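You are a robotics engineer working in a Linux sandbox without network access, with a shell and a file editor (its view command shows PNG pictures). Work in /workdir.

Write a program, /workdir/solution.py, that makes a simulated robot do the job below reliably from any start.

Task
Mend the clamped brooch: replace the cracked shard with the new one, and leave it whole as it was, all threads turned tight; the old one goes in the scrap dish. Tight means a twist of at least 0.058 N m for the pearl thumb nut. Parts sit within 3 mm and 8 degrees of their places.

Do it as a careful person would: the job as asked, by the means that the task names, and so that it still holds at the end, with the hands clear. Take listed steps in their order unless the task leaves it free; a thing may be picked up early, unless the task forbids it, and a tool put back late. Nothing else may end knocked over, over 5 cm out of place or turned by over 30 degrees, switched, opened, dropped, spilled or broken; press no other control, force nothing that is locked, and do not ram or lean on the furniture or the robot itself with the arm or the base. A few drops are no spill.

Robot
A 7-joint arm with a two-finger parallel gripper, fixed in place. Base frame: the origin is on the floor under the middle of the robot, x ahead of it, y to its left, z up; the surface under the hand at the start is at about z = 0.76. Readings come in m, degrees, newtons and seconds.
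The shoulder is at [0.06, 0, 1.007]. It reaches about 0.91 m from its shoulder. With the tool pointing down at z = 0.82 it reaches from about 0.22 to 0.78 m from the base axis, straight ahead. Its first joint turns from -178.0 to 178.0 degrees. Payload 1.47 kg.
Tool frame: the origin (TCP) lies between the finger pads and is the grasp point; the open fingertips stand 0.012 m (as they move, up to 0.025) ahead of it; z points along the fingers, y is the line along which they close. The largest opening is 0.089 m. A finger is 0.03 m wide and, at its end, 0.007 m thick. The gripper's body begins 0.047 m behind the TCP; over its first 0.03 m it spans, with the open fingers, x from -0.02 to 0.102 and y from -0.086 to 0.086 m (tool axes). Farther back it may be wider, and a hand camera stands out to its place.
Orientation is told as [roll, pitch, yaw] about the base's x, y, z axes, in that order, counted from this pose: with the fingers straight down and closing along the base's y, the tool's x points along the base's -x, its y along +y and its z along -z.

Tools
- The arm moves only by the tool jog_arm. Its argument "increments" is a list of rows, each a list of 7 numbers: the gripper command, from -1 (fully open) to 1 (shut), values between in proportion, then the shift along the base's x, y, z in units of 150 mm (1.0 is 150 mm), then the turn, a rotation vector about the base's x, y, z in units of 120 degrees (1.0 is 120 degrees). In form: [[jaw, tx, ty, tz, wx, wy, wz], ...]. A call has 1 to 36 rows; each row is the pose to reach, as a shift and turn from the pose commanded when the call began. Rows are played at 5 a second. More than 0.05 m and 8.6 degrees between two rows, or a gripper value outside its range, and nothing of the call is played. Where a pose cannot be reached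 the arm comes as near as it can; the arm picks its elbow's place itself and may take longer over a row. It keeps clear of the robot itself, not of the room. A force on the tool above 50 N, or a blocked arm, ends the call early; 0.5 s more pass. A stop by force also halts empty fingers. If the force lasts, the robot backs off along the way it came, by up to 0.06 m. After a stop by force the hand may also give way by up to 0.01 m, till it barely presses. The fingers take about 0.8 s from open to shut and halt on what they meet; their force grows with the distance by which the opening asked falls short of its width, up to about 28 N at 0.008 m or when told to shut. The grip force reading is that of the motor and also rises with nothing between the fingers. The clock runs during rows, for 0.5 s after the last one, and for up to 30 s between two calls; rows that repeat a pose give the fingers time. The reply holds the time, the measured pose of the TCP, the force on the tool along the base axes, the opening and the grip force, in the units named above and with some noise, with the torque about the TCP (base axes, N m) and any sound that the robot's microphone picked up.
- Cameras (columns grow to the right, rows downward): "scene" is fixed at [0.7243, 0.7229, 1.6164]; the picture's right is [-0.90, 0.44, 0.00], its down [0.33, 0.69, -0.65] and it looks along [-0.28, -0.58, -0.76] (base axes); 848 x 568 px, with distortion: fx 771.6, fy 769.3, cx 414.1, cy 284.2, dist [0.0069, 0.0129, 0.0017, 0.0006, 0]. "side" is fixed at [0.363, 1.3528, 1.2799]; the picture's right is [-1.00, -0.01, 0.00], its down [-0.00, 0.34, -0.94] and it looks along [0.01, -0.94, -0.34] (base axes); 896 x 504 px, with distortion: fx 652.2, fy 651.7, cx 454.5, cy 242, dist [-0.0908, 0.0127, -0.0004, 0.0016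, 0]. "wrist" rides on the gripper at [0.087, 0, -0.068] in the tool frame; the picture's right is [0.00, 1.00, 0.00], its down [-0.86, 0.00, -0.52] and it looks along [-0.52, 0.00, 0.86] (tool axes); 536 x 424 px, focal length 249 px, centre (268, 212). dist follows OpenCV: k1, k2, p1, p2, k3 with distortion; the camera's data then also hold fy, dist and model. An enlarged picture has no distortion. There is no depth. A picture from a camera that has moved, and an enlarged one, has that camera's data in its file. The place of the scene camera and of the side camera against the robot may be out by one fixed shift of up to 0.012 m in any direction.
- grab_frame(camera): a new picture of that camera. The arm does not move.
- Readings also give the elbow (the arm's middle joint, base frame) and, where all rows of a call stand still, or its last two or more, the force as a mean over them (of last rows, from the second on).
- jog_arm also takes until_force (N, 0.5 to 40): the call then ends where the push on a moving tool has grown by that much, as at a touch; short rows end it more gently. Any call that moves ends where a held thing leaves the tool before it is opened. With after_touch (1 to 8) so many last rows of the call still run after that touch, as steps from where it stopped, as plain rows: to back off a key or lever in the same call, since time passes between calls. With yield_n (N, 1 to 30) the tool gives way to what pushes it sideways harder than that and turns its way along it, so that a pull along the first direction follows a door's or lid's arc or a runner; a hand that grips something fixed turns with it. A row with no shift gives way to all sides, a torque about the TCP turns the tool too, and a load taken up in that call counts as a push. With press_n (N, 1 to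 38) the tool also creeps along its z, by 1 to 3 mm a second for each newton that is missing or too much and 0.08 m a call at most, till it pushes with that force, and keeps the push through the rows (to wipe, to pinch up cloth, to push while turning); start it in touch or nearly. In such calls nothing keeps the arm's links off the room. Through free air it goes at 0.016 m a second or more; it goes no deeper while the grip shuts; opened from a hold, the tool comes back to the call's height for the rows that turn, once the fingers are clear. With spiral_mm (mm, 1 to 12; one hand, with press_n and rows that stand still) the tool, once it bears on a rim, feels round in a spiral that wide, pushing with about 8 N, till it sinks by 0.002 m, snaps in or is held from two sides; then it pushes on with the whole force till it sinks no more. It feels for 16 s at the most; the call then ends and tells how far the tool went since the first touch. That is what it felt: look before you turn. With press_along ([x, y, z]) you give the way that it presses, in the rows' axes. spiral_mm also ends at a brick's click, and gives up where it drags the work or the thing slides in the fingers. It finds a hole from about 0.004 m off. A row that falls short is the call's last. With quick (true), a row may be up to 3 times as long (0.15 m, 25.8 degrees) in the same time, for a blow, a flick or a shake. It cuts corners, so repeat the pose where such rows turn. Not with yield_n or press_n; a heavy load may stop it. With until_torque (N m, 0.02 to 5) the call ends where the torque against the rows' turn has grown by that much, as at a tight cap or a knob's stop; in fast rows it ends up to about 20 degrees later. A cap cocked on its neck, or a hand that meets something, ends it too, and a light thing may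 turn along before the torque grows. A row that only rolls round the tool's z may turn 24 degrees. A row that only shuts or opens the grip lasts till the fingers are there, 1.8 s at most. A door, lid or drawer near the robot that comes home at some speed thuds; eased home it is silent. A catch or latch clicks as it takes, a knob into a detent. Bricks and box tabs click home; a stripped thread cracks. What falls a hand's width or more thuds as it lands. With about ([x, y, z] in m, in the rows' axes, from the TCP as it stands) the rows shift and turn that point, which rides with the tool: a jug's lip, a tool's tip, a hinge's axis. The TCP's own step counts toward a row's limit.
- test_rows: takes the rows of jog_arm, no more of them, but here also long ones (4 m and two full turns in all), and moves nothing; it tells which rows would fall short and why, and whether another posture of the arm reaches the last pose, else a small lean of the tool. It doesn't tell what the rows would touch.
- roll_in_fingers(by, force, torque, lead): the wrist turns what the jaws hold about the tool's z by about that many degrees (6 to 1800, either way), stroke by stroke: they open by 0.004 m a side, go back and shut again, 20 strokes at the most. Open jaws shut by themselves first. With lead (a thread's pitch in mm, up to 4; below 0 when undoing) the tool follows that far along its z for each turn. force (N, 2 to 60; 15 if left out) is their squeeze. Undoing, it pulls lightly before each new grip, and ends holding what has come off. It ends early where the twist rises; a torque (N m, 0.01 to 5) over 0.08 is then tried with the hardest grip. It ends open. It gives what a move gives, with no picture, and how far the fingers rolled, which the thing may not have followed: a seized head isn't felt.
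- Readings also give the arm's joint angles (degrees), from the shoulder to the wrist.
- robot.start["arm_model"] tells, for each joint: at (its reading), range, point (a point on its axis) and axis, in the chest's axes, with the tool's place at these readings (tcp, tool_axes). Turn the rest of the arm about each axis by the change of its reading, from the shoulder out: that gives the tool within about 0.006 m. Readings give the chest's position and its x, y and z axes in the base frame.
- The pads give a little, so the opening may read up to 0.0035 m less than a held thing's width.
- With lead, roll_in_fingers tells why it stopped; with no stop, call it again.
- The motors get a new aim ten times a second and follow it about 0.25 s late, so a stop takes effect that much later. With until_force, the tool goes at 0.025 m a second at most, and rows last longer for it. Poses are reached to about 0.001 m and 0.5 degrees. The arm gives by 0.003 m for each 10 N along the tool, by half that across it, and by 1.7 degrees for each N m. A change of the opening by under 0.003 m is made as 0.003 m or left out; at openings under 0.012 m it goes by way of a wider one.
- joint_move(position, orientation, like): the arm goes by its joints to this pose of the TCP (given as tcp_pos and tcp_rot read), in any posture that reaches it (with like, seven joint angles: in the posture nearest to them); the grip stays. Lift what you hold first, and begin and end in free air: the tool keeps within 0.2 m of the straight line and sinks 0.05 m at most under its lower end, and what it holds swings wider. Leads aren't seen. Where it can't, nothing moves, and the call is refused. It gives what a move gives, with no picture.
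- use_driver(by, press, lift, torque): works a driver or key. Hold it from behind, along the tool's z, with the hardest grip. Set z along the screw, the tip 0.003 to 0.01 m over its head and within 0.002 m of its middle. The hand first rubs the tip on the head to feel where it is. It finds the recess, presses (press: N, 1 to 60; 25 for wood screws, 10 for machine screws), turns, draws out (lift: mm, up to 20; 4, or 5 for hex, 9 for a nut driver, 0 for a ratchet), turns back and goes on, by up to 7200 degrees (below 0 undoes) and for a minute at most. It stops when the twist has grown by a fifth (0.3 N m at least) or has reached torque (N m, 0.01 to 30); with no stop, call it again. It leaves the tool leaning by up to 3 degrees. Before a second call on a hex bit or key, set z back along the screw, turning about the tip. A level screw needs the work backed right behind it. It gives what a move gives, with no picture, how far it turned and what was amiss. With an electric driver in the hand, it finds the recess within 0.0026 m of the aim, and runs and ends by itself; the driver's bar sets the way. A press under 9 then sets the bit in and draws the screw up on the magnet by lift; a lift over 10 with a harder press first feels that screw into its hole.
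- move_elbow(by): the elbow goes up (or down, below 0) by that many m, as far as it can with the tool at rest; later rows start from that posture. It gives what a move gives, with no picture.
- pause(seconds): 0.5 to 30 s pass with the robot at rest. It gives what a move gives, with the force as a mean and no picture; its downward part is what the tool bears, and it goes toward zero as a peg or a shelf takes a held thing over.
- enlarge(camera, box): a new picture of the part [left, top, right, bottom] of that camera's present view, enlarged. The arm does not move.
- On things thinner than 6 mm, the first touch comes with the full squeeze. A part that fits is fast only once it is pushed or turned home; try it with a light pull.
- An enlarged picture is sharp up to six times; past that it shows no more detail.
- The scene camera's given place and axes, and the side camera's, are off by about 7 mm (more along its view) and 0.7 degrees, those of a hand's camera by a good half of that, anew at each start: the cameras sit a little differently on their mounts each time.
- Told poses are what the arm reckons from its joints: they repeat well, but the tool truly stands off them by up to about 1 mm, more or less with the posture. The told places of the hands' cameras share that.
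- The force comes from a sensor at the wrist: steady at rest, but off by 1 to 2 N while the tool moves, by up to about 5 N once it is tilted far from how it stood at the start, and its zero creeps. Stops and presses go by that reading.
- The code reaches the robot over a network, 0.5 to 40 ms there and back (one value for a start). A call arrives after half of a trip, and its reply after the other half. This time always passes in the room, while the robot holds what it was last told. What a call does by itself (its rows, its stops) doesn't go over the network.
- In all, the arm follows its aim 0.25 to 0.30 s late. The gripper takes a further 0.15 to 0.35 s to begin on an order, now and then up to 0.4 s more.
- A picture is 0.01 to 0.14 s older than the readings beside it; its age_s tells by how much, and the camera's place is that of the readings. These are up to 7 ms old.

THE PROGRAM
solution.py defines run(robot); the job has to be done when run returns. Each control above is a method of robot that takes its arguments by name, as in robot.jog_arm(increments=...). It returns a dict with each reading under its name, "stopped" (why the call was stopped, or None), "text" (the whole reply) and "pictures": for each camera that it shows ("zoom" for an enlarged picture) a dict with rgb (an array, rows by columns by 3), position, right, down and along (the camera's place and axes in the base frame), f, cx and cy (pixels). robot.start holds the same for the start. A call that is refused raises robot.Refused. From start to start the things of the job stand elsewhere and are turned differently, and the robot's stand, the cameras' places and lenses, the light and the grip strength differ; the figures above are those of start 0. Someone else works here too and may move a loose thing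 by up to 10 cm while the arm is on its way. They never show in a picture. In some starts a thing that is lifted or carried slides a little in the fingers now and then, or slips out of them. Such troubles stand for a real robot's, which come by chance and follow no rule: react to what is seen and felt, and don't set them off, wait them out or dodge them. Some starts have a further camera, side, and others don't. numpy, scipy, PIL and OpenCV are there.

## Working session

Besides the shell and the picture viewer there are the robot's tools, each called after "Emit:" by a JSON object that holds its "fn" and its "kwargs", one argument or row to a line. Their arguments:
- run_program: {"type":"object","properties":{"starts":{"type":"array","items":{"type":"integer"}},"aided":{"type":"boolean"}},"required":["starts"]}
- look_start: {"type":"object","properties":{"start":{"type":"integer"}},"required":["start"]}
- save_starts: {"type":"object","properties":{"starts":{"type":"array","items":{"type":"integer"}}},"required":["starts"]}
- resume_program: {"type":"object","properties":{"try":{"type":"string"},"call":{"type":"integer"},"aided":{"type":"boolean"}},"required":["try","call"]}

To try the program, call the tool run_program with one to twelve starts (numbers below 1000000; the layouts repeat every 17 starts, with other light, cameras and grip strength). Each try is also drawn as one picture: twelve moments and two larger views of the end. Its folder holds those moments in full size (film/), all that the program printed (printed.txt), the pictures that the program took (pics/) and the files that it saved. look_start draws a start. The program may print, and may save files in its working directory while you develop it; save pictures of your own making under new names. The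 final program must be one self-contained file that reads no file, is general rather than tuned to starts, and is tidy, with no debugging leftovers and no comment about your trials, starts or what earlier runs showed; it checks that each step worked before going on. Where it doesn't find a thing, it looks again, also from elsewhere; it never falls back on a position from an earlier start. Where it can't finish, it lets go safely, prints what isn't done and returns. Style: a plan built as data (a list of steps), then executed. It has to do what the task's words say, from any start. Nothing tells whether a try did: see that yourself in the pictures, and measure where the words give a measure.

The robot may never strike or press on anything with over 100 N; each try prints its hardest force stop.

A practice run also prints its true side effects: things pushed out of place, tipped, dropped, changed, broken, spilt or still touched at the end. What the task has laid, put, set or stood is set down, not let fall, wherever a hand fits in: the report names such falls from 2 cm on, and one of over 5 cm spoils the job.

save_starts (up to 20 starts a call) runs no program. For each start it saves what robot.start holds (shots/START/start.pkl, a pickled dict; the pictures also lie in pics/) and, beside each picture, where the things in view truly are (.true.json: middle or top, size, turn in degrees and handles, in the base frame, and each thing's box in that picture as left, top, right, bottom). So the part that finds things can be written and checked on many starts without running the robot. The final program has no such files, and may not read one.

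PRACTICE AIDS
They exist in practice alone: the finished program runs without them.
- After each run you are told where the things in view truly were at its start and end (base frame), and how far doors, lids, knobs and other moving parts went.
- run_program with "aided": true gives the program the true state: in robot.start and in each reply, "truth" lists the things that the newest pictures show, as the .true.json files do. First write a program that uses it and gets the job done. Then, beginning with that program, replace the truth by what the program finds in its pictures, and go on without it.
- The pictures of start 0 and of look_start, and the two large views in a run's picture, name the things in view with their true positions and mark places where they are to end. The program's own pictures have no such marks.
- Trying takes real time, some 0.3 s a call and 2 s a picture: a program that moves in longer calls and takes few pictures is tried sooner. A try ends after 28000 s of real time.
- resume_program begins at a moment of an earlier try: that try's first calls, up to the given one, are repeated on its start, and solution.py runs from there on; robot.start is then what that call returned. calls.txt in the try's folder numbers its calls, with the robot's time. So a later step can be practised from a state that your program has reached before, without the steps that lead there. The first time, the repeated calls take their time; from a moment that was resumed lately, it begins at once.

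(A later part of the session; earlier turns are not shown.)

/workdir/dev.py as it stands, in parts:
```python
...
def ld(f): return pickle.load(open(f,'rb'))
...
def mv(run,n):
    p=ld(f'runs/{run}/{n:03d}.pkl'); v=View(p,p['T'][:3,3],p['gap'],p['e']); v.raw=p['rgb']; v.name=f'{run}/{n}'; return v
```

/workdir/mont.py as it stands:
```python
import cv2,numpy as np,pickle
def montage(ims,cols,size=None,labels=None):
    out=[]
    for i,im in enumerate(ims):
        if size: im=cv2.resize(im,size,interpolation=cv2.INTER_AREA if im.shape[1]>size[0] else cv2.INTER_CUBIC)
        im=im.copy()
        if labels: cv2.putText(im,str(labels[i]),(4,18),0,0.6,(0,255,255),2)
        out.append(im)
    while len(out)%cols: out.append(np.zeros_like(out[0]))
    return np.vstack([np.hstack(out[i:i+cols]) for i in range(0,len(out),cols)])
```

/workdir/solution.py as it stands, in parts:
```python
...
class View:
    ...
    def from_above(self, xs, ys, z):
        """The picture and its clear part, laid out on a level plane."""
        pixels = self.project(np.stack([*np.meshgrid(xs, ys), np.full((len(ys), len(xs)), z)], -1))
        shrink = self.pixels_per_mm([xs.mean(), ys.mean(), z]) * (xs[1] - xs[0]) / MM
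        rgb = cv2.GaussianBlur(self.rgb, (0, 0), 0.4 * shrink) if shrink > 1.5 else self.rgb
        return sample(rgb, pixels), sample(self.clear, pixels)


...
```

```bash
cd /workdir && export OMP_NUM_THREADS=1 OPENBLAS_NUM_THREADS=1; cp solution.py sol_dev_025.py; grep -B8 -A6 "SETBACK" runs/025_start120/log.txt | cut -c1-140; cat > t9.py <<'E'
from dev import *
ims=[]
for r in sys.argv[1:]:
    st=ld(sorted(glob.glob(f'runs/{r}/state0[89]*'))[-1]); xs,ys,c=st['room']
    rgb=np.zeros((len(ys),len(xs),3),np.float32)
    for n in (4,3,2):
        v=mv(r,n); q,cl=v.from_above(xs,ys,.76); rgb[cl>.99]=q[cl>.99]
    im=np.uint8(rgb[...,::-1]); im[c==0]=im[c==0]//2+np.uint8([0,0,90]); im[c>.045,1]=200
    for t in st['things'].values(): cv2.circle(im,tuple(np.int32((t['place'][:2,3]-[xs[0],ys[0]])/.002)),4,(255,0,0),-1)
    for R in(.33,.68): cv2.circle(im,tuple(np.int32(-np.array([xs[0],ys[0]])/.002)),int(R/.002),(255,255,255),1)
    ims.append(im[::-1][80:,60:400])
cv2.imwrite('v/a.png',montage(ims,4))
E
python3 t9.py 025_start145 025_start120 025_start141 025_start156
```

```text
   jog 164 362.0 1 [] z 98.1 e [ 1.  -1.4  0.7] F [-0.6, 0.8, 0.1] w 0.0439 26.7 
   jog 165 363.5 4 [] z 109.6 e [ 0.5 -1.5  0.2] F [-0.7, 0.2, -0.4] w 0.0439 26.5 
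   jog 166 364.2 1 [] z 109.5 e [-0.1 -0.2  0.1] F [-0.7, 0.2, -0.3] w 0.0439 26.4 
  LOOK 17 call 167
    find DISH [0.88, 0.88, 0.61, 0.66] 1.0 [375.7 615.8 759.4] [-0.3  0.4 -0.1]
   jog 168 365.4 2 [] z 97.2 e [ 0.2  0.7 -0.2] F [-0.7, 0.6, -0.1] w 0.0439 26.6 
   jog 169 366.1 1 [] z 62.5 e [1.  2.3 4.1] F [-0.7, 1.0, 1.9] w 0.0439 26.8 
   jog 170 366.8 1 [] z 53.7 e [-0.4 -1.7 -4.7] F [-0.6, 0.6, -0.2] w 0.0439 26.8 
SETBACK <run_path>.Setback: the arm cannot get there
   jog 171 367.6 1 [] z 90.5 e [-1.3 -2.4 -6.9] F [-1.1, 0.7, -1.8] w 0.0439 26.5 
   jog 172 368.5 2 [] z 104.9 e [-1.5 -2.2 -4.5] F [-0.8, 0.5, -0.4] w 0.0439 26.7 
   jog 173 369.2 1 [] z 108.6 e [ 1.1  0.4 -0.8] F [-0.8, 0.5, -0.4] w 0.0439 26.9 
  LOOK 18 call 174
    find DISH [0.88, 0.72, 0.64, 0.64] 1.0 [375.8 616.  759.4] [ 0.2 -0.1  0. ]
   jog 175 370.3 2 [] z 97.6 e [0.3 0.3 0.2] F [-0.9, 0.8, -0.4] w 0.0439 26.8 
```

View /workdir/v/a.png

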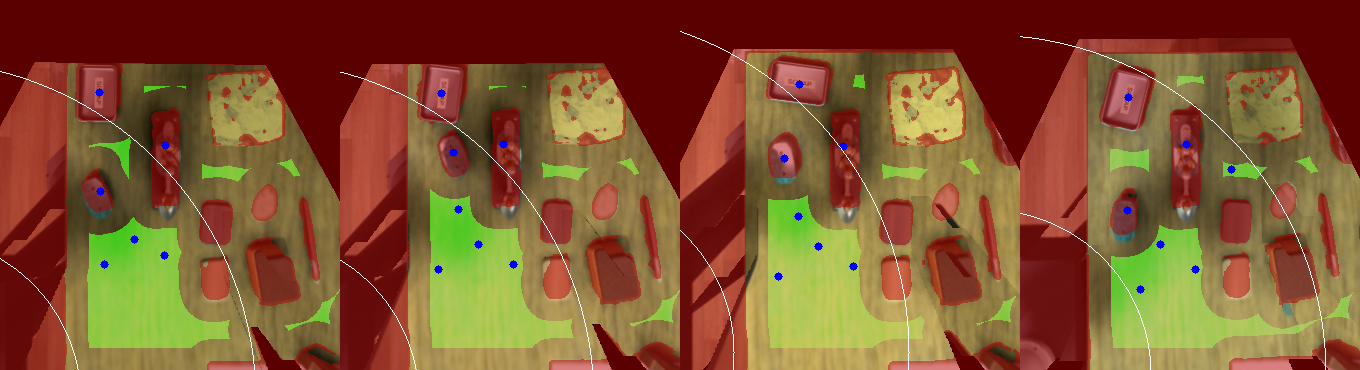

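View /workdir/runs/025_start141/film.png

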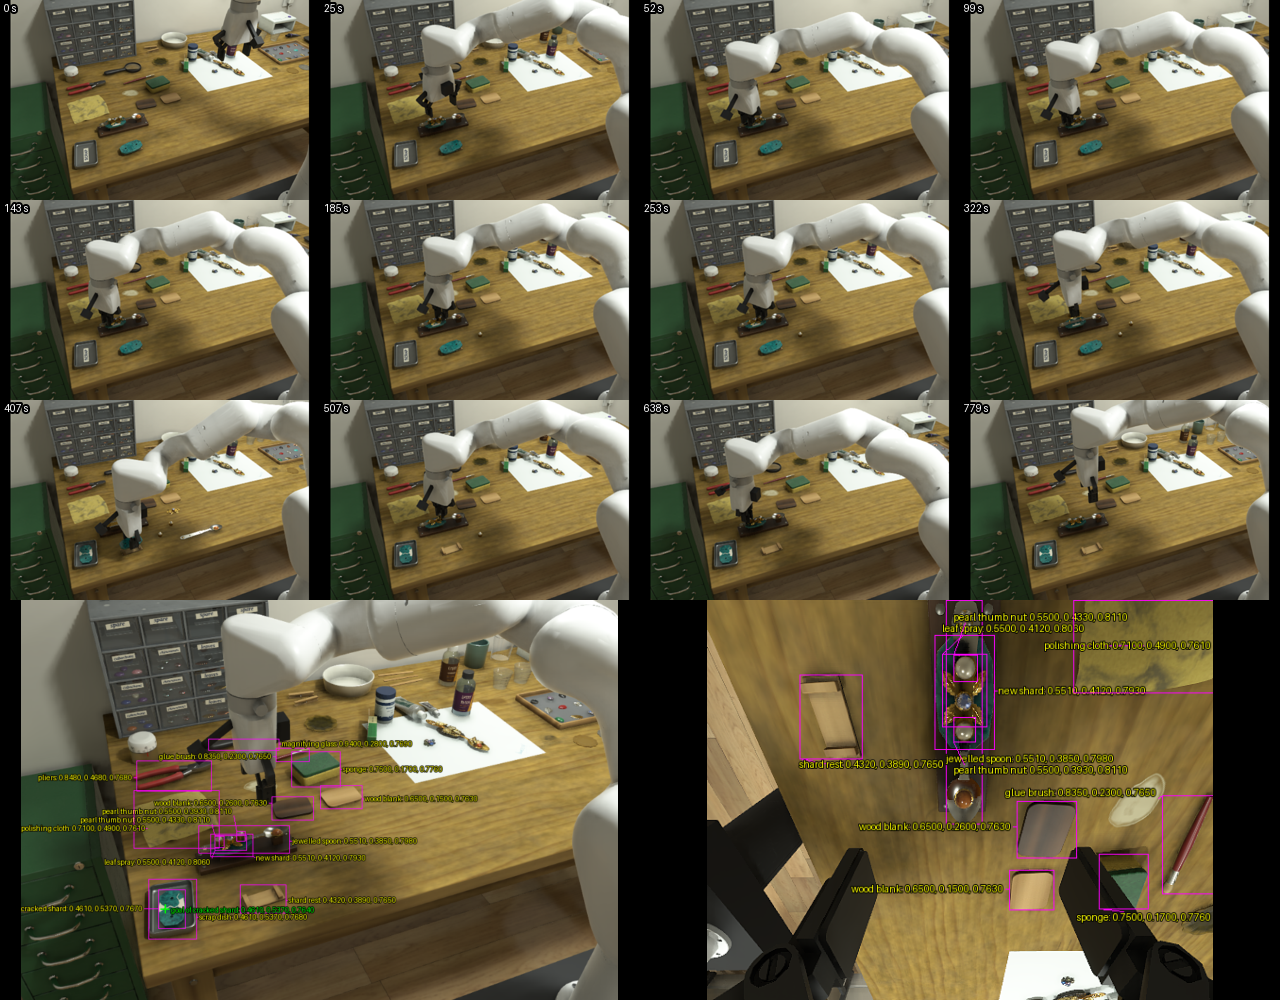

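```bash
cd /workdir && cat build.sh && wc -l src/*.py && cat src/a_head.py src/b_shapes.py src/c_vision.py
```

```text
#!/bin/sh
# build.sh [dev]
cat src/a_head.py src/b_shapes.py src/c_vision.py src/d_arm.py src/e_job.py src/f_plan.py > solution.py
[ "$1" = dev ] && cat devwrap.py >> solution.py
python3 -m py_compile solution.py
   64 src/a_head.py
  117 src/b_shapes.py
  292 src/c_vision.py
  102 src/d_arm.py
  492 src/e_job.py
   55 src/f_plan.py
 1122 total
"""Mend the clamped brooch: take it apart, scrap the cracked shard, rebuild it with the new one.

Poses are 4x4 matrices in the base frame. The brooch and its parts share one frame: the origin
lies midway between the studs (for a nut, on its axis) on the underside, x runs along the studs
away from the spoon's bowl, and z points up. Shapes are given in millimetres.
"""
import math
from dataclasses import dataclass, field

import cv2
import numpy as np
from numpy.linalg import inv, norm
from scipy.optimize import least_squares
from scipy.spatial.transform import Rotation

MM = 0.001


# ---------------------------------------------------------------- poses

def pose(x=0.0, y=0.0, z=0.0, yaw=0.0, pitch=0.0, roll=0.0):
    matrix = np.eye(4)
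    matrix[:3, :3] = Rotation.from_euler("xyz", [roll, pitch, yaw], degrees=True).as_matrix()
    matrix[:3, 3] = x, y, z
    return matrix


def nudge(step):
    """The pose for three shifts in millimetres and a rotation vector in degrees."""
    matrix = pose(*np.multiply(step[:3], MM))
    matrix[:3, :3] = Rotation.from_rotvec(step[3:], degrees=True).as_matrix()
    return matrix


def step_between(a, b):
    """The inverse of nudge: the step that leads from pose a to pose b, in the axes of a."""
    change = inv(a) @ b
    turn = Rotation.from_matrix(change[:3, :3]).as_rotvec(degrees=True)
    return np.r_[change[:3, 3] / MM, turn]


def raised(matrix, height):
    return pose(z=height) @ matrix


def yaw_of(matrix):
    return math.degrees(math.atan2(matrix[1, 0], matrix[0, 0]))


def apply(matrix, points):
    return np.asarray(points) @ matrix[:3, :3].T + matrix[:3, 3]


def apart(a, b):
    """The horizontal distance between two poses."""
    return norm(a[:2, 3] - b[:2, 3])


def finger_reach(gap):
    """How far the fingertips stand ahead of the TCP at this opening."""
    return MM * np.interp(gap / MM, [0, 8, 23, 30, 45, 60, 89],
                          [24.5, 25.1, 25.4, 24.9, 23.5, 21.1, 12.3])


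# ---------------------------------------------------------------- shapes

def edge(corners, z, closed=True, wall=False):
    """Points along a level outline as rows of place, direction and the way that its wall faces.

    A wall's foot is seen only from the side that it faces; the outline then runs anticlockwise.
    """
    corners = np.array(corners, float)
    if closed:
        corners = np.vstack([corners, corners[:1]])
    sides = np.diff(corners, axis=0)
    ends = np.cumsum(norm(sides, axis=1))
    count = max(3, round(ends[-1] / 1.2))
    lengths = (np.arange(count) + 0.5) * ends[-1] / count
    side = np.searchsorted(ends, lengths)
    along = sides[side] / norm(sides[side], axis=1, keepdims=True)
    points = corners[side + 1] - along * (ends[side] - lengths)[:, None]
    zero = np.zeros(count)
    facing = np.c_[along[:, 1], -along[:, 0], zero] if wall else np.c_[zero, zero, zero + 1]
    return np.c_[points * MM, zero + z * MM, along, zero, facing]


def oval(x, y, length, width=None):
    angles = np.linspace(0, 2 * np.pi, 48, endpoint=False)
    return np.c_[x + length / 2 * np.cos(angles), y + (width or length) / 2 * np.sin(angles)]


def rounded_box(x, length, width, radius):
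    circle = oval(0, 0, 2 * radius)
    return circle + np.sign(circle.round(9)) * [length / 2 - radius, width / 2 - radius] + [x, 0]


def mirrored(profile):
    """The anticlockwise outline of a thing that is alike on both sides of its x axis."""
    return [(x, -y) for x, y in profile] + [(x, y) for x, y in profile[::-1] if y]


def patch(colour, spots, z):
    return colour, np.c_[spots, np.full(len(spots), z)] * MM


class Shape:
    """What a thing looks like: edges, colours and domes (centre, radius, lowest visible z).

    `symmetry` is the turn in degrees after which it looks the same, and 0 for a round thing.
    """

    def __init__(self, edges, colours, domes=(), symmetry=360):
        self.edges, self.colours, self.domes = np.vstack(edges), colours, domes
        self.symmetry = symmetry
        self.radius = max(norm(rows[:, :2], axis=1).max() for rows in [self.edges, *dict(colours).values()])
        self.ends = self.edges[:, 0].min(), self.edges[:, 0].max()
        self.half_width = abs(self.edges[:, 1]).max()

    def edges_seen_from(self, eye):
        sight = eye - self.edges[:, :3]
        rows = self.edges[(sight * self.edges[:, 6:]).sum(1) > 0.15 * norm(sight, axis=1), :6]
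        for centre, radius, lowest in self.domes:
            centre = np.multiply(centre, MM)
            sight = (eye - centre) / norm(eye - centre)
            beside = norm(np.cross(rows[:, :3] - centre, sight), axis=1) > (radius + 0.3) * MM
            rows = rows[beside | ((rows[:, :3] - centre) @ sight > 2 * MM)]
            first = np.cross(sight, [0.6, 0.8, 0])
            angles = np.linspace(0, 2 * np.pi, 36, endpoint=False)[:, None]
            out = (np.cos(angles) * first + np.sin(angles) * np.cross(sight, first)) / norm(first)
            rim = np.c_[centre + radius * MM * out, np.cross(sight, out)]
            rows = np.vstack([rows, rim[rim[:, 2] > lowest * MM]])
        return rows[:, :3], rows[:, 3:]


def moved(rows, x=0, z=0):
    return [edges + MM * np.r_[x, 0, z, np.zeros(6)] for edges in rows]


def holes(diameter, z):
    return [edge(oval(x, 0, diameter), z) for x in (-20, 20)]


SHARD_OUTLINE = [(-38.9, -9.2), (-28.7, -20.0), (-3.3, -21.9), (24.9, -18.9), (37.8, -11.0),
                 (38.6, 9.3), (30.0, 18.8), (6.7, 21.8), (-23.9, 19.8), (-37.8, 10.8)]
SHARD_EDGES = [edge(SHARD_OUTLINE, 6.6), edge(SHARD_OUTLINE, 0.6, wall=True)]
SHARD_GLAZE = [(x, y) for x in (-28, 14, 28) for y in (-12, 12)]
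SPOON_EDGES = [
    edge(mirrored([(-56, 3.35), (-42, 3.65), (-20, 6.7), (0, 6.65), (30, 7.6), (45, 9.1), (54, 6.7),
                   (58.3, 0)]), 2.7, closed=False),
    edge(mirrored([(-66, 10), (-73, 14.4), (-81, 16.3), (-88, 16.2), (-97, 14.3), (-105, 10.5),
                   (-110, 6.5), (-113, 0)]), 2.8, closed=False),
    edge(oval(47, 0, 9.9), 2.7)]
LEAF = np.array([(2.7, 7.6), (3.1, 9.3), (5.7, 12.1), (9.5, 14.4), (19.7, 15.5), (16.6, 9), (15.4, 7.6)])
SPRAY_EDGES = [edge(LEAF * [x, y], 0, closed=False) for x in (-1, 1) for y in (-1, 1)] + [
    edge(oval(0, 0, 10.2), 10), edge(oval(0, 0, 11.8), 9.5)]
NUT_EDGES = [edge(oval(0, 0, 12.5), 10.5), edge(oval(0, 0, 14.9), 10.5)]
DISH_SIDES = np.array([(x, y) for end in (-1, 1) for along in (-0.7, 0, 0.7)
                       for x, y in ((end, along), (along, end))])
DISH_AROUND_SHARD = [patch("grey", np.multiply(SHARD_OUTLINE, 1.12), 6.6)]
PLATE_EDGES = [edge(rounded_box(-27.6, 181.6, 50.1, 2), 12.5)] + [
    edge(oval(x, y, 6.4), 13.4) for x in (-110.7, 54.8) for y in (-16.9, 16.9)]

SHARD = Shape(SHARD_EDGES + holes(5.45, 6.6), [patch("teal", SHARD_GLAZE, 6.6)], symmetry=180)
SPOON = Shape(SPOON_EDGES + holes(4.85, 2.7),
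              [patch("amber", oval(-86, 0, 7)[::8], 3),
               patch("grey", [(x, 0) for x in (-50, -35, -8, 8, 32)], 2.7)])
SPRAY = Shape(SPRAY_EDGES + [edge(rounded_box(0, 56.9, 13.1, 6.55), 2.2)] + holes(4.85, 2.2),
              [patch("blue", oval(0, 0, 5)[::8], 11.5)], symmetry=180)
NUT = Shape(NUT_EDGES + [edge(oval(0, 0, 15), 0, wall=True)],
            [patch("grey", oval(0, 0, 6)[::8], 14), patch("wood", oval(0, 0, 14)[::6], 8)],
            domes=[((0, 0, 9.3), 6.74, 11)], symmetry=0)
DISH = Shape([edge(rounded_box(0, 108.1, 73.2, 9.6), 14.8), edge(rounded_box(0, 60, 16.3, 0.1), 4)],
             [patch("grey", DISH_SIDES * [48, 30], 14.8), patch("wood", DISH_SIDES * [60, 43], 14.8)],
             symmetry=180)
BROOCH = Shape(PLATE_EDGES + moved(SHARD_EDGES, z=30) + moved(SPOON_EDGES, z=37)
               + moved(SPRAY_EDGES, z=40) + moved(NUT_EDGES, 20, 43) + moved(NUT_EDGES, -20, 43),
               [patch("teal", [(x, y) for x in (-30, 28) for y in (-12, 12)], 36.6),
                patch("amber", oval(-86, 0, 7)[::8], 40)],
               domes=[((x, 0, 52.3), 6.74, 54) for x in (-20, 20)])


# ---------------------------------------------------------------- pictures

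WRIST_MOUNT = np.array([[0.0, -0.856, -0.517, 0.0865],
                        [1.0, 0.0, 0.0, 0.0],
                        [0.0, -0.517, 0.856, -0.0678],
                        [0.0, 0.0, 0.0, 1.0]])
MOUNT_FREEDOM = (3, 3, 6, 0.6, 0.6, 0.6)
FLAT = (5, 5, 0, 0, 0, 8)
FLAT_AT_ANY_HEIGHT = (5, 5, 10, 0, 0, 8)


def ramp(value, low, high):
    return np.clip((value - low) / (high - low), 0, 1)


def colour_map(rgb, colour):
    """How well each pixel shows the named colour, from 0 to 1."""
    red, green, blue = np.moveaxis(np.log(rgb + 8), -1, 0)
    warm, yellow = red - green, green - blue
    if colour == "teal":
        return ramp(warm, -0.1, -0.35) * ramp(yellow, 0.45, 0.25)
    if colour == "blue":
        return ramp(yellow, 0.05, -0.15) * ramp(warm, -0.5, -0.3)
    if colour == "amber":
        return ramp(warm, 0.27, 0.4)
    if colour == "grey":
        return ramp(yellow, 0.4, 0.25) * ramp(abs(warm), 0.35, 0.2)
    return ramp(yellow, 0.25, 0.4) * ramp(warm, -0.1, 0.0)


def gradients(rgb):
    lab = cv2.cvtColor(rgb / 255, cv2.COLOR_RGB2Lab) * np.float32([1, 1.5, 1.5])
    return [cv2.Scharr(lab, cv2.CV_32F, dx, 1 - dx) / 32 for dx in (1, 0)]


def sample(image, pixels):
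    pixels = np.float32(np.clip(pixels, -1e4, 1e4))
    return cv2.remap(image, pixels[..., 0], pixels[..., 1], cv2.INTER_LINEAR)


class View:
    """A picture with its camera. Wrist pictures also know the tool's place and the fingers' gap."""

    def __init__(self, picture, tcp=None, gap=None, mount_error=np.zeros(6)):
        self.rgb = cv2.GaussianBlur(np.float32(picture["rgb"]), (0, 0), 0.8)
        self.gradients = gradients(self.rgb)
        self.focal = np.array([picture["f"], picture.get("fy", picture["f"])])
        self.centre = np.array([picture["cx"], picture["cy"]]) - 0.5
        self.distortion = picture.get("dist")
        self.told = pose(*picture["position"])
        axes = np.transpose([picture["right"], picture["down"], picture["along"]])
        self.told[:3, :3] = Rotation.from_matrix(axes).as_matrix()
        self.gap = gap
        if tcp is not None:
            self.tool = self.told @ inv(WRIST_MOUNT)
            self.tool[:3, 3] = tcp
            self.told[:3, 3] = apply(self.tool, WRIST_MOUNT[:3, 3])
        self.correct(mount_error)

    def correct(self, mount_error):
        self.camera = self.told @ nudge(mount_error)
        self.clear = np.zeros(self.rgb.shape[:2], np.float32)
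        self.clear[2:-2, 2:-2] = 1
        if self.gap is not None:
            for block in hand_blocks(self.gap):
                self.hide(apply(self.tool, block))

    def hide(self, points):
        """Leave out the part of the picture that lies within these points."""
        outline = cv2.convexHull(np.int32(self.project(points)))
        cv2.fillConvexPoly(self.clear, outline, 0)

    def project(self, points, camera=None):
        seen = apply(inv(self.camera if camera is None else camera), points)
        flat = seen[..., :2] / np.maximum(seen[..., 2:], 1e-3)
        if self.distortion is not None:
            k1, k2, p1, p2 = self.distortion[:4]
            r2 = np.minimum((flat ** 2).sum(-1, keepdims=True), 1.0)
            flat = (flat * (1 + k1 * r2 + k2 * r2 ** 2) + r2 * [p2, p1]
                    + 2 * flat * (flat @ [p2, p1])[..., None])
        return flat * self.focal + self.centre

    def pixels_per_mm(self, point):
        return self.focal[0] * MM / norm(point - self.camera[:3, 3])

    def from_above(self, xs, ys, z):
        """The picture and its clear part, laid out on a level plane."""
        pixels = self.project(np.stack([*np.meshgrid(xs, ys), np.full((len(ys), len(xs)), z)], -1))
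        shrink = self.pixels_per_mm([xs.mean(), ys.mean(), z]) * (xs[1] - xs[0]) / MM
        rgb = cv2.GaussianBlur(self.rgb, (0, 0), 0.4 * shrink) if shrink > 1.5 else self.rgb
        return sample(rgb, pixels), sample(self.clear, pixels)


def hand_blocks(gap):
    """Boxes, in the tool frame, that cover the fingers and the gripper's body."""
    inner, tip = gap / 2 - 0.0005, finger_reach(gap)
    spans = [((-0.02, 0.036), (-0.09, 0.09), (-0.06, -0.047))]
    for side in (-1, 1):
        spans += [((-0.016, 0.016), (side * inner, side * (inner + 0.009)), (tip - 0.04, tip + 0.001)),
                  ((-0.014, 0.014), (side * inner, side * (inner + 0.016)), (tip - 0.05, tip - 0.014)),
                  ((-0.016, 0.016), (side * (inner + 0.002), side * 0.07), (-0.06, tip - 0.04))]
    return [np.stack(np.meshgrid(*span), -1).reshape(-1, 3) for span in spans]


# ---------------------------------------------------------------- matching shapes

def edge_matches(view, shape, place, reach):
    """Seek each visible edge point of the shape within `reach` mm across its edge.

    Returns the points in the shape's frame, the pixels found, the edges' normals and weights.
    """
    points, tangents = shape.edges_seen_from(apply(inv(place), view.camera[:3, 3]))
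    pixels = view.project(apply(place, points))
    seen = sample(view.clear, pixels[None])[0] > 0.99
    points, tangents, pixels = points[seen], tangents[seen], pixels[seen]
    if not seen.any():
        return points, pixels, pixels, np.zeros(0)
    along = view.project(apply(place, points + tangents * MM)) - pixels
    normals = along[:, ::-1] * [1, -1] / norm(along, axis=1, keepdims=True)
    span = max(1.5, reach * view.pixels_per_mm(place[:3, 3]))
    offsets = np.linspace(-span - 0.5, span + 0.5, 2 * math.ceil(2 * span) + 3)
    probes = pixels[:, None] + offsets[:, None] * normals[:, None]
    gx, gy = (sample(gradient, probes) for gradient in view.gradients)
    nx, ny = normals.T[:, :, None, None]
    strength = np.sqrt(np.maximum(((gx * nx + gy * ny) ** 2 - (gx * ny - gy * nx) ** 2).sum(-1), 0))
    before, here, after = strength[:, :-2], strength[:, 1:-1], strength[:, 2:]
    weight = ramp(here, 0.5, 2.5) * (here >= before) * (here > after)
    merit = weight * here ** 0.3 * np.exp(-(offsets[1:-1] / span) ** 2)
    best = np.arange(len(points)), merit.argmax(1)
    bend = np.maximum(2 * here[best] - before[best] - after[best], 1e-6)
    fraction = np.clip((after[best] - before[best]) / (2 * bend), -0.5, 0.5)
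    offset = offsets[1:-1][best[1]] + fraction * (offsets[1] - offsets[0])
    return points, pixels + offset[:, None] * normals, normals, weight[best]


def align(views, shape, place, freedom, reaches=(3, 2, 1.2, 0.8, 0.6), mount_error=None):
    """Fit the shape's pose, and the camera mount's error if one is given, to the pictures' edges.

    `freedom` is how far each of the six parts of a nudge, and then of the error, is likely to go.
    Returns the pose, the mount's error and the share of the visible edges that were matched.
    """
    freedom = np.array(freedom, float)
    free = np.flatnonzero(freedom)
    values = np.r_[np.zeros(6), np.zeros(6) if mount_error is None else mount_error]

    def misses(values, matches):
        result = []
        for view, (points, found, normals, _) in zip(views, matches):
            camera = None if mount_error is None else view.told @ nudge(values[6:])
            pixels = view.project(apply(place @ nudge(values[:6]), points), camera)
            result.append(((pixels - found) * normals).sum(1) / view.pixels_per_mm(place[:3, 3]))
        return np.concatenate(result)

    for reach in reaches:
        matches = [edge_matches(view, shape, place @ nudge(values[:6]), reach) for view in views]
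        weights = np.concatenate([match[3] for match in matches])
        if len(weights) < 12:
            return place, values[6:], 0.0
        slopes = np.transpose([misses(values + 0.01 * np.eye(12)[i], matches) for i in free])
        slopes = (slopes - misses(values, matches)[:, None]) / 0.01
        for _ in range(4):
            miss = misses(values, matches)
            trust = weights / (1 + (miss / (0.3 * reach)) ** 2) / 0.5 ** 2
            prior = freedom[free] ** -2
            values[free] -= np.linalg.solve(slopes.T * trust @ slopes + np.diag(prior),
                                            slopes.T @ (trust * miss) + prior * values[free])
        if mount_error is not None:
            for view in views:
                view.correct(values[6:])
    tolerance = max(0.4, 0.8 / min(view.pixels_per_mm(place[:3, 3]) for view in views))
    matched = weights * np.exp(-(misses(values, matches) / tolerance) ** 2 / 2)
    return place @ nudge(values[:6]), values[6:], matched.mean()


def colour_match(view, colours, place):
    """How well the visible parts of some patches show their colours, from 0 to 1."""
    shares = []
    for colour, points in colours:
        pixels = view.project(apply(place, points))[None]
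        seen = sample(view.clear, pixels)[0] > 0.99
        if seen.any():
            shares.append(colour_map(sample(view.rgb, pixels)[0][seen], colour).mean())
    return float(np.mean(shares)) if shares else 0.0


def candidates(view, shape, around, radius, yaws, cell, count):
    """The likeliest poses of the shape within `radius` of a pose, turned by one of `yaws`."""
    half, border = math.ceil(radius / cell), math.ceil(shape.radius / cell) + 2
    steps = np.arange(-half - border, half + border + 1) * cell
    xs, ys = around[0, 3] + steps, around[1, 3] + steps
    level = pose(z=-around[2, 3]) @ pose(yaw=-yaw_of(around)) @ pose(*-around[:2, 3]) @ around
    edges = shape.edges[::max(1, len(shape.edges) // 120)]
    layer = max(cell, 1.5 * MM)
    maps = {}

    def evidence(z, kind):
        key = round(z / layer), kind
        if key not in maps:
            rgb, clear = view.from_above(xs, ys, around[2, 3] + key[0] * layer)
            clear = cv2.erode(np.float32(clear > 0.99), np.ones((3, 3)))
            if kind == "edge":
                gx, gy = gradients(rgb)
                field = np.stack([(gx * gx - gy * gy).sum(-1), 2 * (gx * gy).sum(-1)])
                field *= clear / (norm(field, axis=0) + 3.0 ** 2)
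                maps[key] = [cv2.GaussianBlur(part, (0, 0), 0.7) for part in field]
            else:
                maps[key] = [colour_map(rgb, kind) * clear]
        return maps[key]

    best = np.full((2 * half + 1, 2 * half + 1), -9, np.float32)
    best_yaw = np.zeros_like(best)
    for yaw in yaws:
        turned = pose(yaw=yaw_of(around) + yaw) @ level
        spots, lines = apply(turned, edges[:, :3]), apply(turned, edges[:, 3:6])
        angles = 2 * np.arctan2(lines[:, 0], -lines[:, 1])
        terms = [(spot, "edge", np.array([math.cos(angle), math.sin(angle)]) / len(spots))
                 for spot, angle in zip(spots, angles)]
        for colour, patch in shape.colours:
            share = 0.5 / len(patch) / len(shape.colours)
            terms += [(spot, colour, [share]) for spot in apply(turned, patch)]
        score = np.zeros_like(best)
        for (x, y, z), kind, shares in terms:
            row, column = border + round(y / cell), border + round(x / cell)
            for part, share in zip(evidence(z, kind), shares):
                cv2.scaleAdd(part[row:row + len(best), column:column + len(best)], share, score, score)
        best_yaw[score > best] = yaw
        best = np.maximum(best, score)
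    result = []
    for _ in range(count):
        row, column = np.unravel_index(best.argmax(), best.shape)
        spot = pose(xs[border + column], ys[border + row], around[2, 3],
                    yaw_of(around) + best_yaw[row, column])
        result.append((float(best[row, column]), spot @ level))
        cv2.circle(best, (int(column), int(row)), max(3, round(0.006 / cell)), -9, -1)
    return result


def find(view, shape, around, radius, turn, count=3, freedom=FLAT):
    """Scored fits of the shape within `radius` and `turn` degrees of a pose, the best first."""
    cell = np.clip(min(shape.radius / 25, radius / 40), 1 * MM, 2 * MM)
    turn = min(turn, shape.symmetry / 2)
    yaws = np.linspace(-turn, turn, 1 + 2 * math.ceil(math.radians(turn) * shape.radius / cell / 2))
    freedom = freedom if shape.symmetry else freedom[:5] + (0,)

    def merit(fit):
        return fit[2] + 0.3 * colour_match(view, shape.colours, fit[0])

    starts = [around] + [place for _, place in candidates(view, shape, around, radius, yaws, cell, count)]
    best, *rest = sorted((align([view], shape, start, freedom) for start in starts), key=merit, reverse=True)
    beside = [align([view], shape, best[0] @ pose(x * MM, y * MM), freedom, (1, 0.8, 0.6, 0.6))
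              for x, y in ((-1, 0), (1, 0), (0, -1), (0, 1))]
    return [(score, place) for place, _, score in [max([best, *beside], key=merit), *rest]]


def best_first(fits):
    return sorted(fits, key=lambda fit: -fit[0])


def clearances(views, xs, ys, z):
    """For each cell of a level grid, how far the bare table around it extends."""
    bare = np.zeros((len(ys), len(xs)), bool)
    for view in views:
        rgb, clear = view.from_above(xs, ys, z)
        tint = np.diff(np.log(rgb + 8), axis=-1)
        wooden = (clear > 0.99) & (colour_map(rgb, "wood") > 0.5)
        if wooden.any():
            plain = norm(np.concatenate(gradients(rgb), -1), axis=-1) < 4
            bare |= wooden & plain & (norm(tint - np.median(tint[wooden], axis=0), axis=-1) < 0.15)
    bare = cv2.medianBlur(np.uint8(bare), 5)
    _, labels = cv2.connectedComponents(bare, connectivity=4)
    table = labels == np.bincount(labels[bare > 0], minlength=2).argmax()
    return cv2.distanceTransform(np.pad(np.uint8(table), 1), cv2.DIST_L2, 5)[1:-1, 1:-1] * (xs[1] - xs[0])


def calibrate(views, sightings, brooch):
    """The brooch's pose and the wrist camera's mount error, from its apparent pose in each view."""
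    marks = MM * np.array([[-90, 0, 35], [40, 20, 35], [40, -20, 35], [0, 0, 55]])
    targets = [view.project(apply(seen, marks)) for view, seen in zip(views, sightings)]

    def misses(values):
        place = brooch @ pose(values[0] * MM, values[1] * MM, yaw=values[2])
        return np.concatenate([values[3:] / MOUNT_FREEDOM] + [
            (view.project(apply(place, marks), view.told @ nudge(values[3:])) - target).ravel() / 3
            for view, target in zip(views, targets)])

    values = least_squares(misses, np.zeros(9), loss="soft_l1").x
    brooch = brooch @ pose(values[0] * MM, values[1] * MM, yaw=values[2])
    for view in views:
        view.correct(values[3:])
    return align(views, BROOCH, brooch, FLAT + MOUNT_FREEDOM, (2, 1.5, 1, 0.8, 0.6, 0.6), values[3:])
```

```bash
cd /workdir && cat src/d_arm.py src/f_plan.py devwrap.py ed.py
```

```text
# ---------------------------------------------------------------- the arm

WIDE_OPEN = 0.089
FINGERS_DOWN = pose(roll=180)


class Setback(Exception):
    """A step went wrong in a way that another attempt may mend."""


class Arm:
    """Moves the tool to absolute poses and takes pictures with the wrist camera."""

    def __init__(self, robot):
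        self.robot, self.reading = robot, robot.start
        self.aim = self.commanded = self.tool
        self.gap = WIDE_OPEN
        self.mount_error = np.zeros(6)
        lens = robot.start["pictures"]["wrist"]
        self.focal, self.picture_size = lens["f"], np.array(lens["rgb"].shape[1::-1])

    @property
    def tool(self):
        roll, pitch, yaw = self.reading["tcp_rot"]
        return pose(*self.reading["tcp_pos"], yaw, pitch, roll) @ pose(pitch=180)

    @property
    def width(self):
        return self.reading["width"]

    def height_over(self, target):
        return self.tool[2, 3] - target[2, 3]

    def play(self, rows, quick=False, **limits):
        """Play rows of pose and gap. Returns whether a limit, or the arm's reach, cut them short."""
        start = self.commanded
        increments = [np.r_[1 - 2 * gap / WIDE_OPEN, (target - start)[:3, 3] / 0.15,
                            start[:3, :3] @ step_between(start, target)[3:] / 120].tolist()
                      for target, gap in rows]
        self.reading = self.robot.jog_arm(increments=increments, quick=quick, **limits)
        stopped = self.reading["stopped"] or ""
        cut_short = bool(stopped) or "out of reach" in self.reading["text"]
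        self.aim, self.gap = rows[-1]
        if "row's line" in stopped:
            self.aim = raised(self.aim, self.height_over(self.aim))
        elif cut_short:
            self.aim = self.tool
        self.commanded = self.aim
        if stopped and (not limits or "left the tool" in stopped):
            raise Setback(stopped)
        return cut_short

    def move(self, target, stride=0.04, **limits):
        """Go to a pose in a straight line, by at most `stride` a row."""
        start, step = self.aim, step_between(self.aim, target)
        count = max(1, math.ceil(norm(step[:3]) * MM / stride), math.ceil(norm(step[3:]) / 7.5))
        rows = [(start @ nudge(step * i / count), self.gap) for i in range(1, count + 1)]
        return any(self.play(rows[i:i + 36], **limits) for i in range(0, count, 36))

    def rise(self, height, stride=0.04):
        self.move(raised(self.aim, height), stride)

    def lower(self, depth, force=2):
        """Go down gently. Returns whether something was touched."""
        return self.move(raised(self.aim, -depth), 1.2 * MM, until_force=force)

    def travel(self, target, clear_height):
        """Go to a pose in free air, crossing no lower than a height, and note how it was reached."""
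        ends = (self.aim, target) if apart(self.aim, target) > 5 * MM else ()
        corners = [raised(end, clear_height - end[2, 3]) for end in ends if end[2, 3] < clear_height - MM]
        if any(self.move(corner) for corner in [*corners, target]):
            return
        miss = step_between(self.commanded, self.tool)
        if norm(miss) > 1.5:
            self.aim = self.commanded = self.tool
            self.move(target)
        else:
            self.commanded = self.commanded @ nudge(0.3 * miss)

    def swing_to(self, target):
        """Go to a pose high in free air by the joints, ending with the elbow up."""
        angles = Rotation.from_matrix((target @ pose(pitch=180))[:3, :3]).as_euler("xyz", degrees=True)
        bearing = math.degrees(math.atan2(target[1, 3], target[0, 3]))
        self.reading = self.robot.joint_move(position=target[:3, 3].tolist(), orientation=angles.tolist(),
                                             like=[bearing, 20, 0, 100, 0, 60, 0])
        self.aim = self.commanded = self.tool if self.reading["stopped"] else target

    def set_gap(self, gap):
        if gap != self.gap:
            self.play([(self.aim, gap)])

    def look(self, point, half_size):
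        """A wrist picture, enlarged to show about `half_size` on each side of a point."""
        x, y, z = apply(inv(self.tool @ WRIST_MOUNT), point)
        size = self.picture_size
        half = size * np.clip(half_size * self.focal / z / size[1], 1 / 12, 1 / 2)
        centre = np.clip(size / 2 + np.array([x, y]) / z * self.focal, half, size - half)
        box = [round(side) for side in np.r_[centre - half, centre + half]]
        picture = self.robot.enlarge(camera="wrist", box=box)["pictures"]["zoom"]
        return View(picture, self.tool[:3, 3], self.width, self.mount_error)


# ---------------------------------------------------------------- the plan

PLAN = [
    (Job.find_brooch,),
    (Job.survey_table,),
    (Job.measure_brooch,),
    (Job.spot, "new shard"),
    (Job.spot, "scrap dish"),
    (Job.set_aside, "outer nut"),
    (Job.set_aside, "inner nut"),
    (Job.set_aside, "leaf spray"),
    (Job.set_aside, "spoon"),
    (Job.scrap, "cracked shard"),
    (Job.mount, "new shard"),
    (Job.mount, "spoon"),
    (Job.mount, "leaf spray"),
    (Job.screw_on, "inner nut"),
    (Job.screw_on, "outer nut"),
    (Job.prove_tight, "inner nut"),
    (Job.prove_tight, "outer nut"),
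    (Job.inspect,),
]
ATTEMPTS = 5


def describe(step):
    return " ".join([step[0].__name__.replace("_", " "), *step[1:]])


def carry_out(job, step):
    """Do one step, trying again after each setback. Returns whether it is done."""
    action, *names = step
    for _ in range(ATTEMPTS):
        try:
            action(job, *(job.things[name] for name in names))
            return True
        except Setback as setback:
            print(f"{describe(step)}: {setback}")
            job.recover()
    return False


def run(robot):
    job, steps = Job(robot), list(PLAN)
    try:
        while steps and carry_out(job, steps[0]):
            steps.pop(0)
    except (Setback, robot.Refused) as trouble:
        print(f"{describe(steps[0])}: {trouble}")
    try:
        job.withdraw()
    except (Setback, robot.Refused) as trouble:
        print(f"withdraw: {trouble}")
    print("Not done: " + ", ".join(map(describe, steps)) if steps else "The brooch is mended.")


# ======== development wrapper
import pickle as _pk, base64 as _b64, traceback as _tb
_LOG = open('log.txt', 'w'); _N = [0, 0]
def log(*a): print(*a, file=_LOG, flush=True)
np.set_printoptions(suppress=True, precision=1, linewidth=200)
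class _Rb:
    def __init__(s, r): s._r = r; s.start = r.start; s.Refused = r.Refused; s.last = None
    def __getattr__(s, n):
        def f(**k):
            _N[0] += 1; r = getattr(s._r, n)(**k); s.last = r
            if 'sound' in r['text']: log('   SOUND', r['text'].replace('\n', '|')[-200:])
            return r
        return f
_play = Arm.play
def _p(s, rows, quick=False, **k):
    try: return _play(s, rows, quick, **k)
    finally:
        r = s.reading; log('   jog', _N[0], r['time'], len(rows), list(k), 'z', round((s.tool[2, 3] - .76) * 1000, 1), 'e', (s.tool - rows[-1][0])[:3, 3] * 1000, 'F', r['force'], 'w', r['width'], r['finger_force'], (r['stopped'] or '')[:110])
Arm.play = _p
_look = Arm.look
def _l(s, point, half):
    v = _look(s, point, half); _N[1] += 1
    _pk.dump(dict(s.robot.last['pictures']['zoom'], T=s.tool, gap=s.width, e=s.mount_error, truth=s.robot.last.get('truth')), open(f'{_N[1]:03d}.pkl', 'wb'))
    log('  LOOK', _N[1], 'call', _N[0]); return v
Arm.look = _l
_find = find
def find(view, shape, around, *a, **k):
    R = _find(view, shape, around, *a, **k)
    log('    find', [k for k in 'NUT SHARD SPOON SPRAY DISH BROOCH'.split() if globals()[k] is shape][0], [round(float(r[0]), 2) for r in R][:4], round(colour_match(view, shape.colours, R[0][1]), 2), R[0][1][:3, 3] * 1000, step_between(around, R[0][1])[[0, 1, 5]])
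    return R
def _state(job):
    return dict(things={n: {k: v for k, v in vars(t).items() if k not in ('shape', 'grasp', 'lying')} for n, t in job.things.items()}, table=job.table, brooch=job.brooch,
                held=job.held and job.held.name, room=job.room, arm={k: getattr(job.arm, k) for k in ('aim', 'commanded', 'gap', 'mount_error', 'focal', 'picture_size', 'reading')})
_co = carry_out
def carry_out(job, step):
    log('STEP', describe(step), 'after call', _N[0], job.arm.reading['time'])
    st = _state(job); st['arm']['reading'] = {k: v for k, v in st['arm']['reading'].items() if k != 'pictures'}
    _pk.dump(st, open(f'state{PLAN.index(step):02d}_{_N[0]}.pk', 'wb'))
    return _co(job, step)
_rec = Job.recover
def _r(s): log('SETBACK', _tb.format_exc().splitlines()[-1]); _rec(s)
Job.recover = _r
_run = run
def run(robot): _run(_Rb(robot))
def sub(path,*pairs):
    s=open(path).read()
    for a,b in zip(pairs[::2],pairs[1::2]):
        assert s.count(a)==1,(s.count(a),a[:70]); s=s.replace(a,b)
    open(path,'w').write(s)
def between(path,a,b,new):
    s=open(path).read(); i=s.index(a); j=s.index(b,i); open(path,'w').write(s[:i]+new+s[j:])
```

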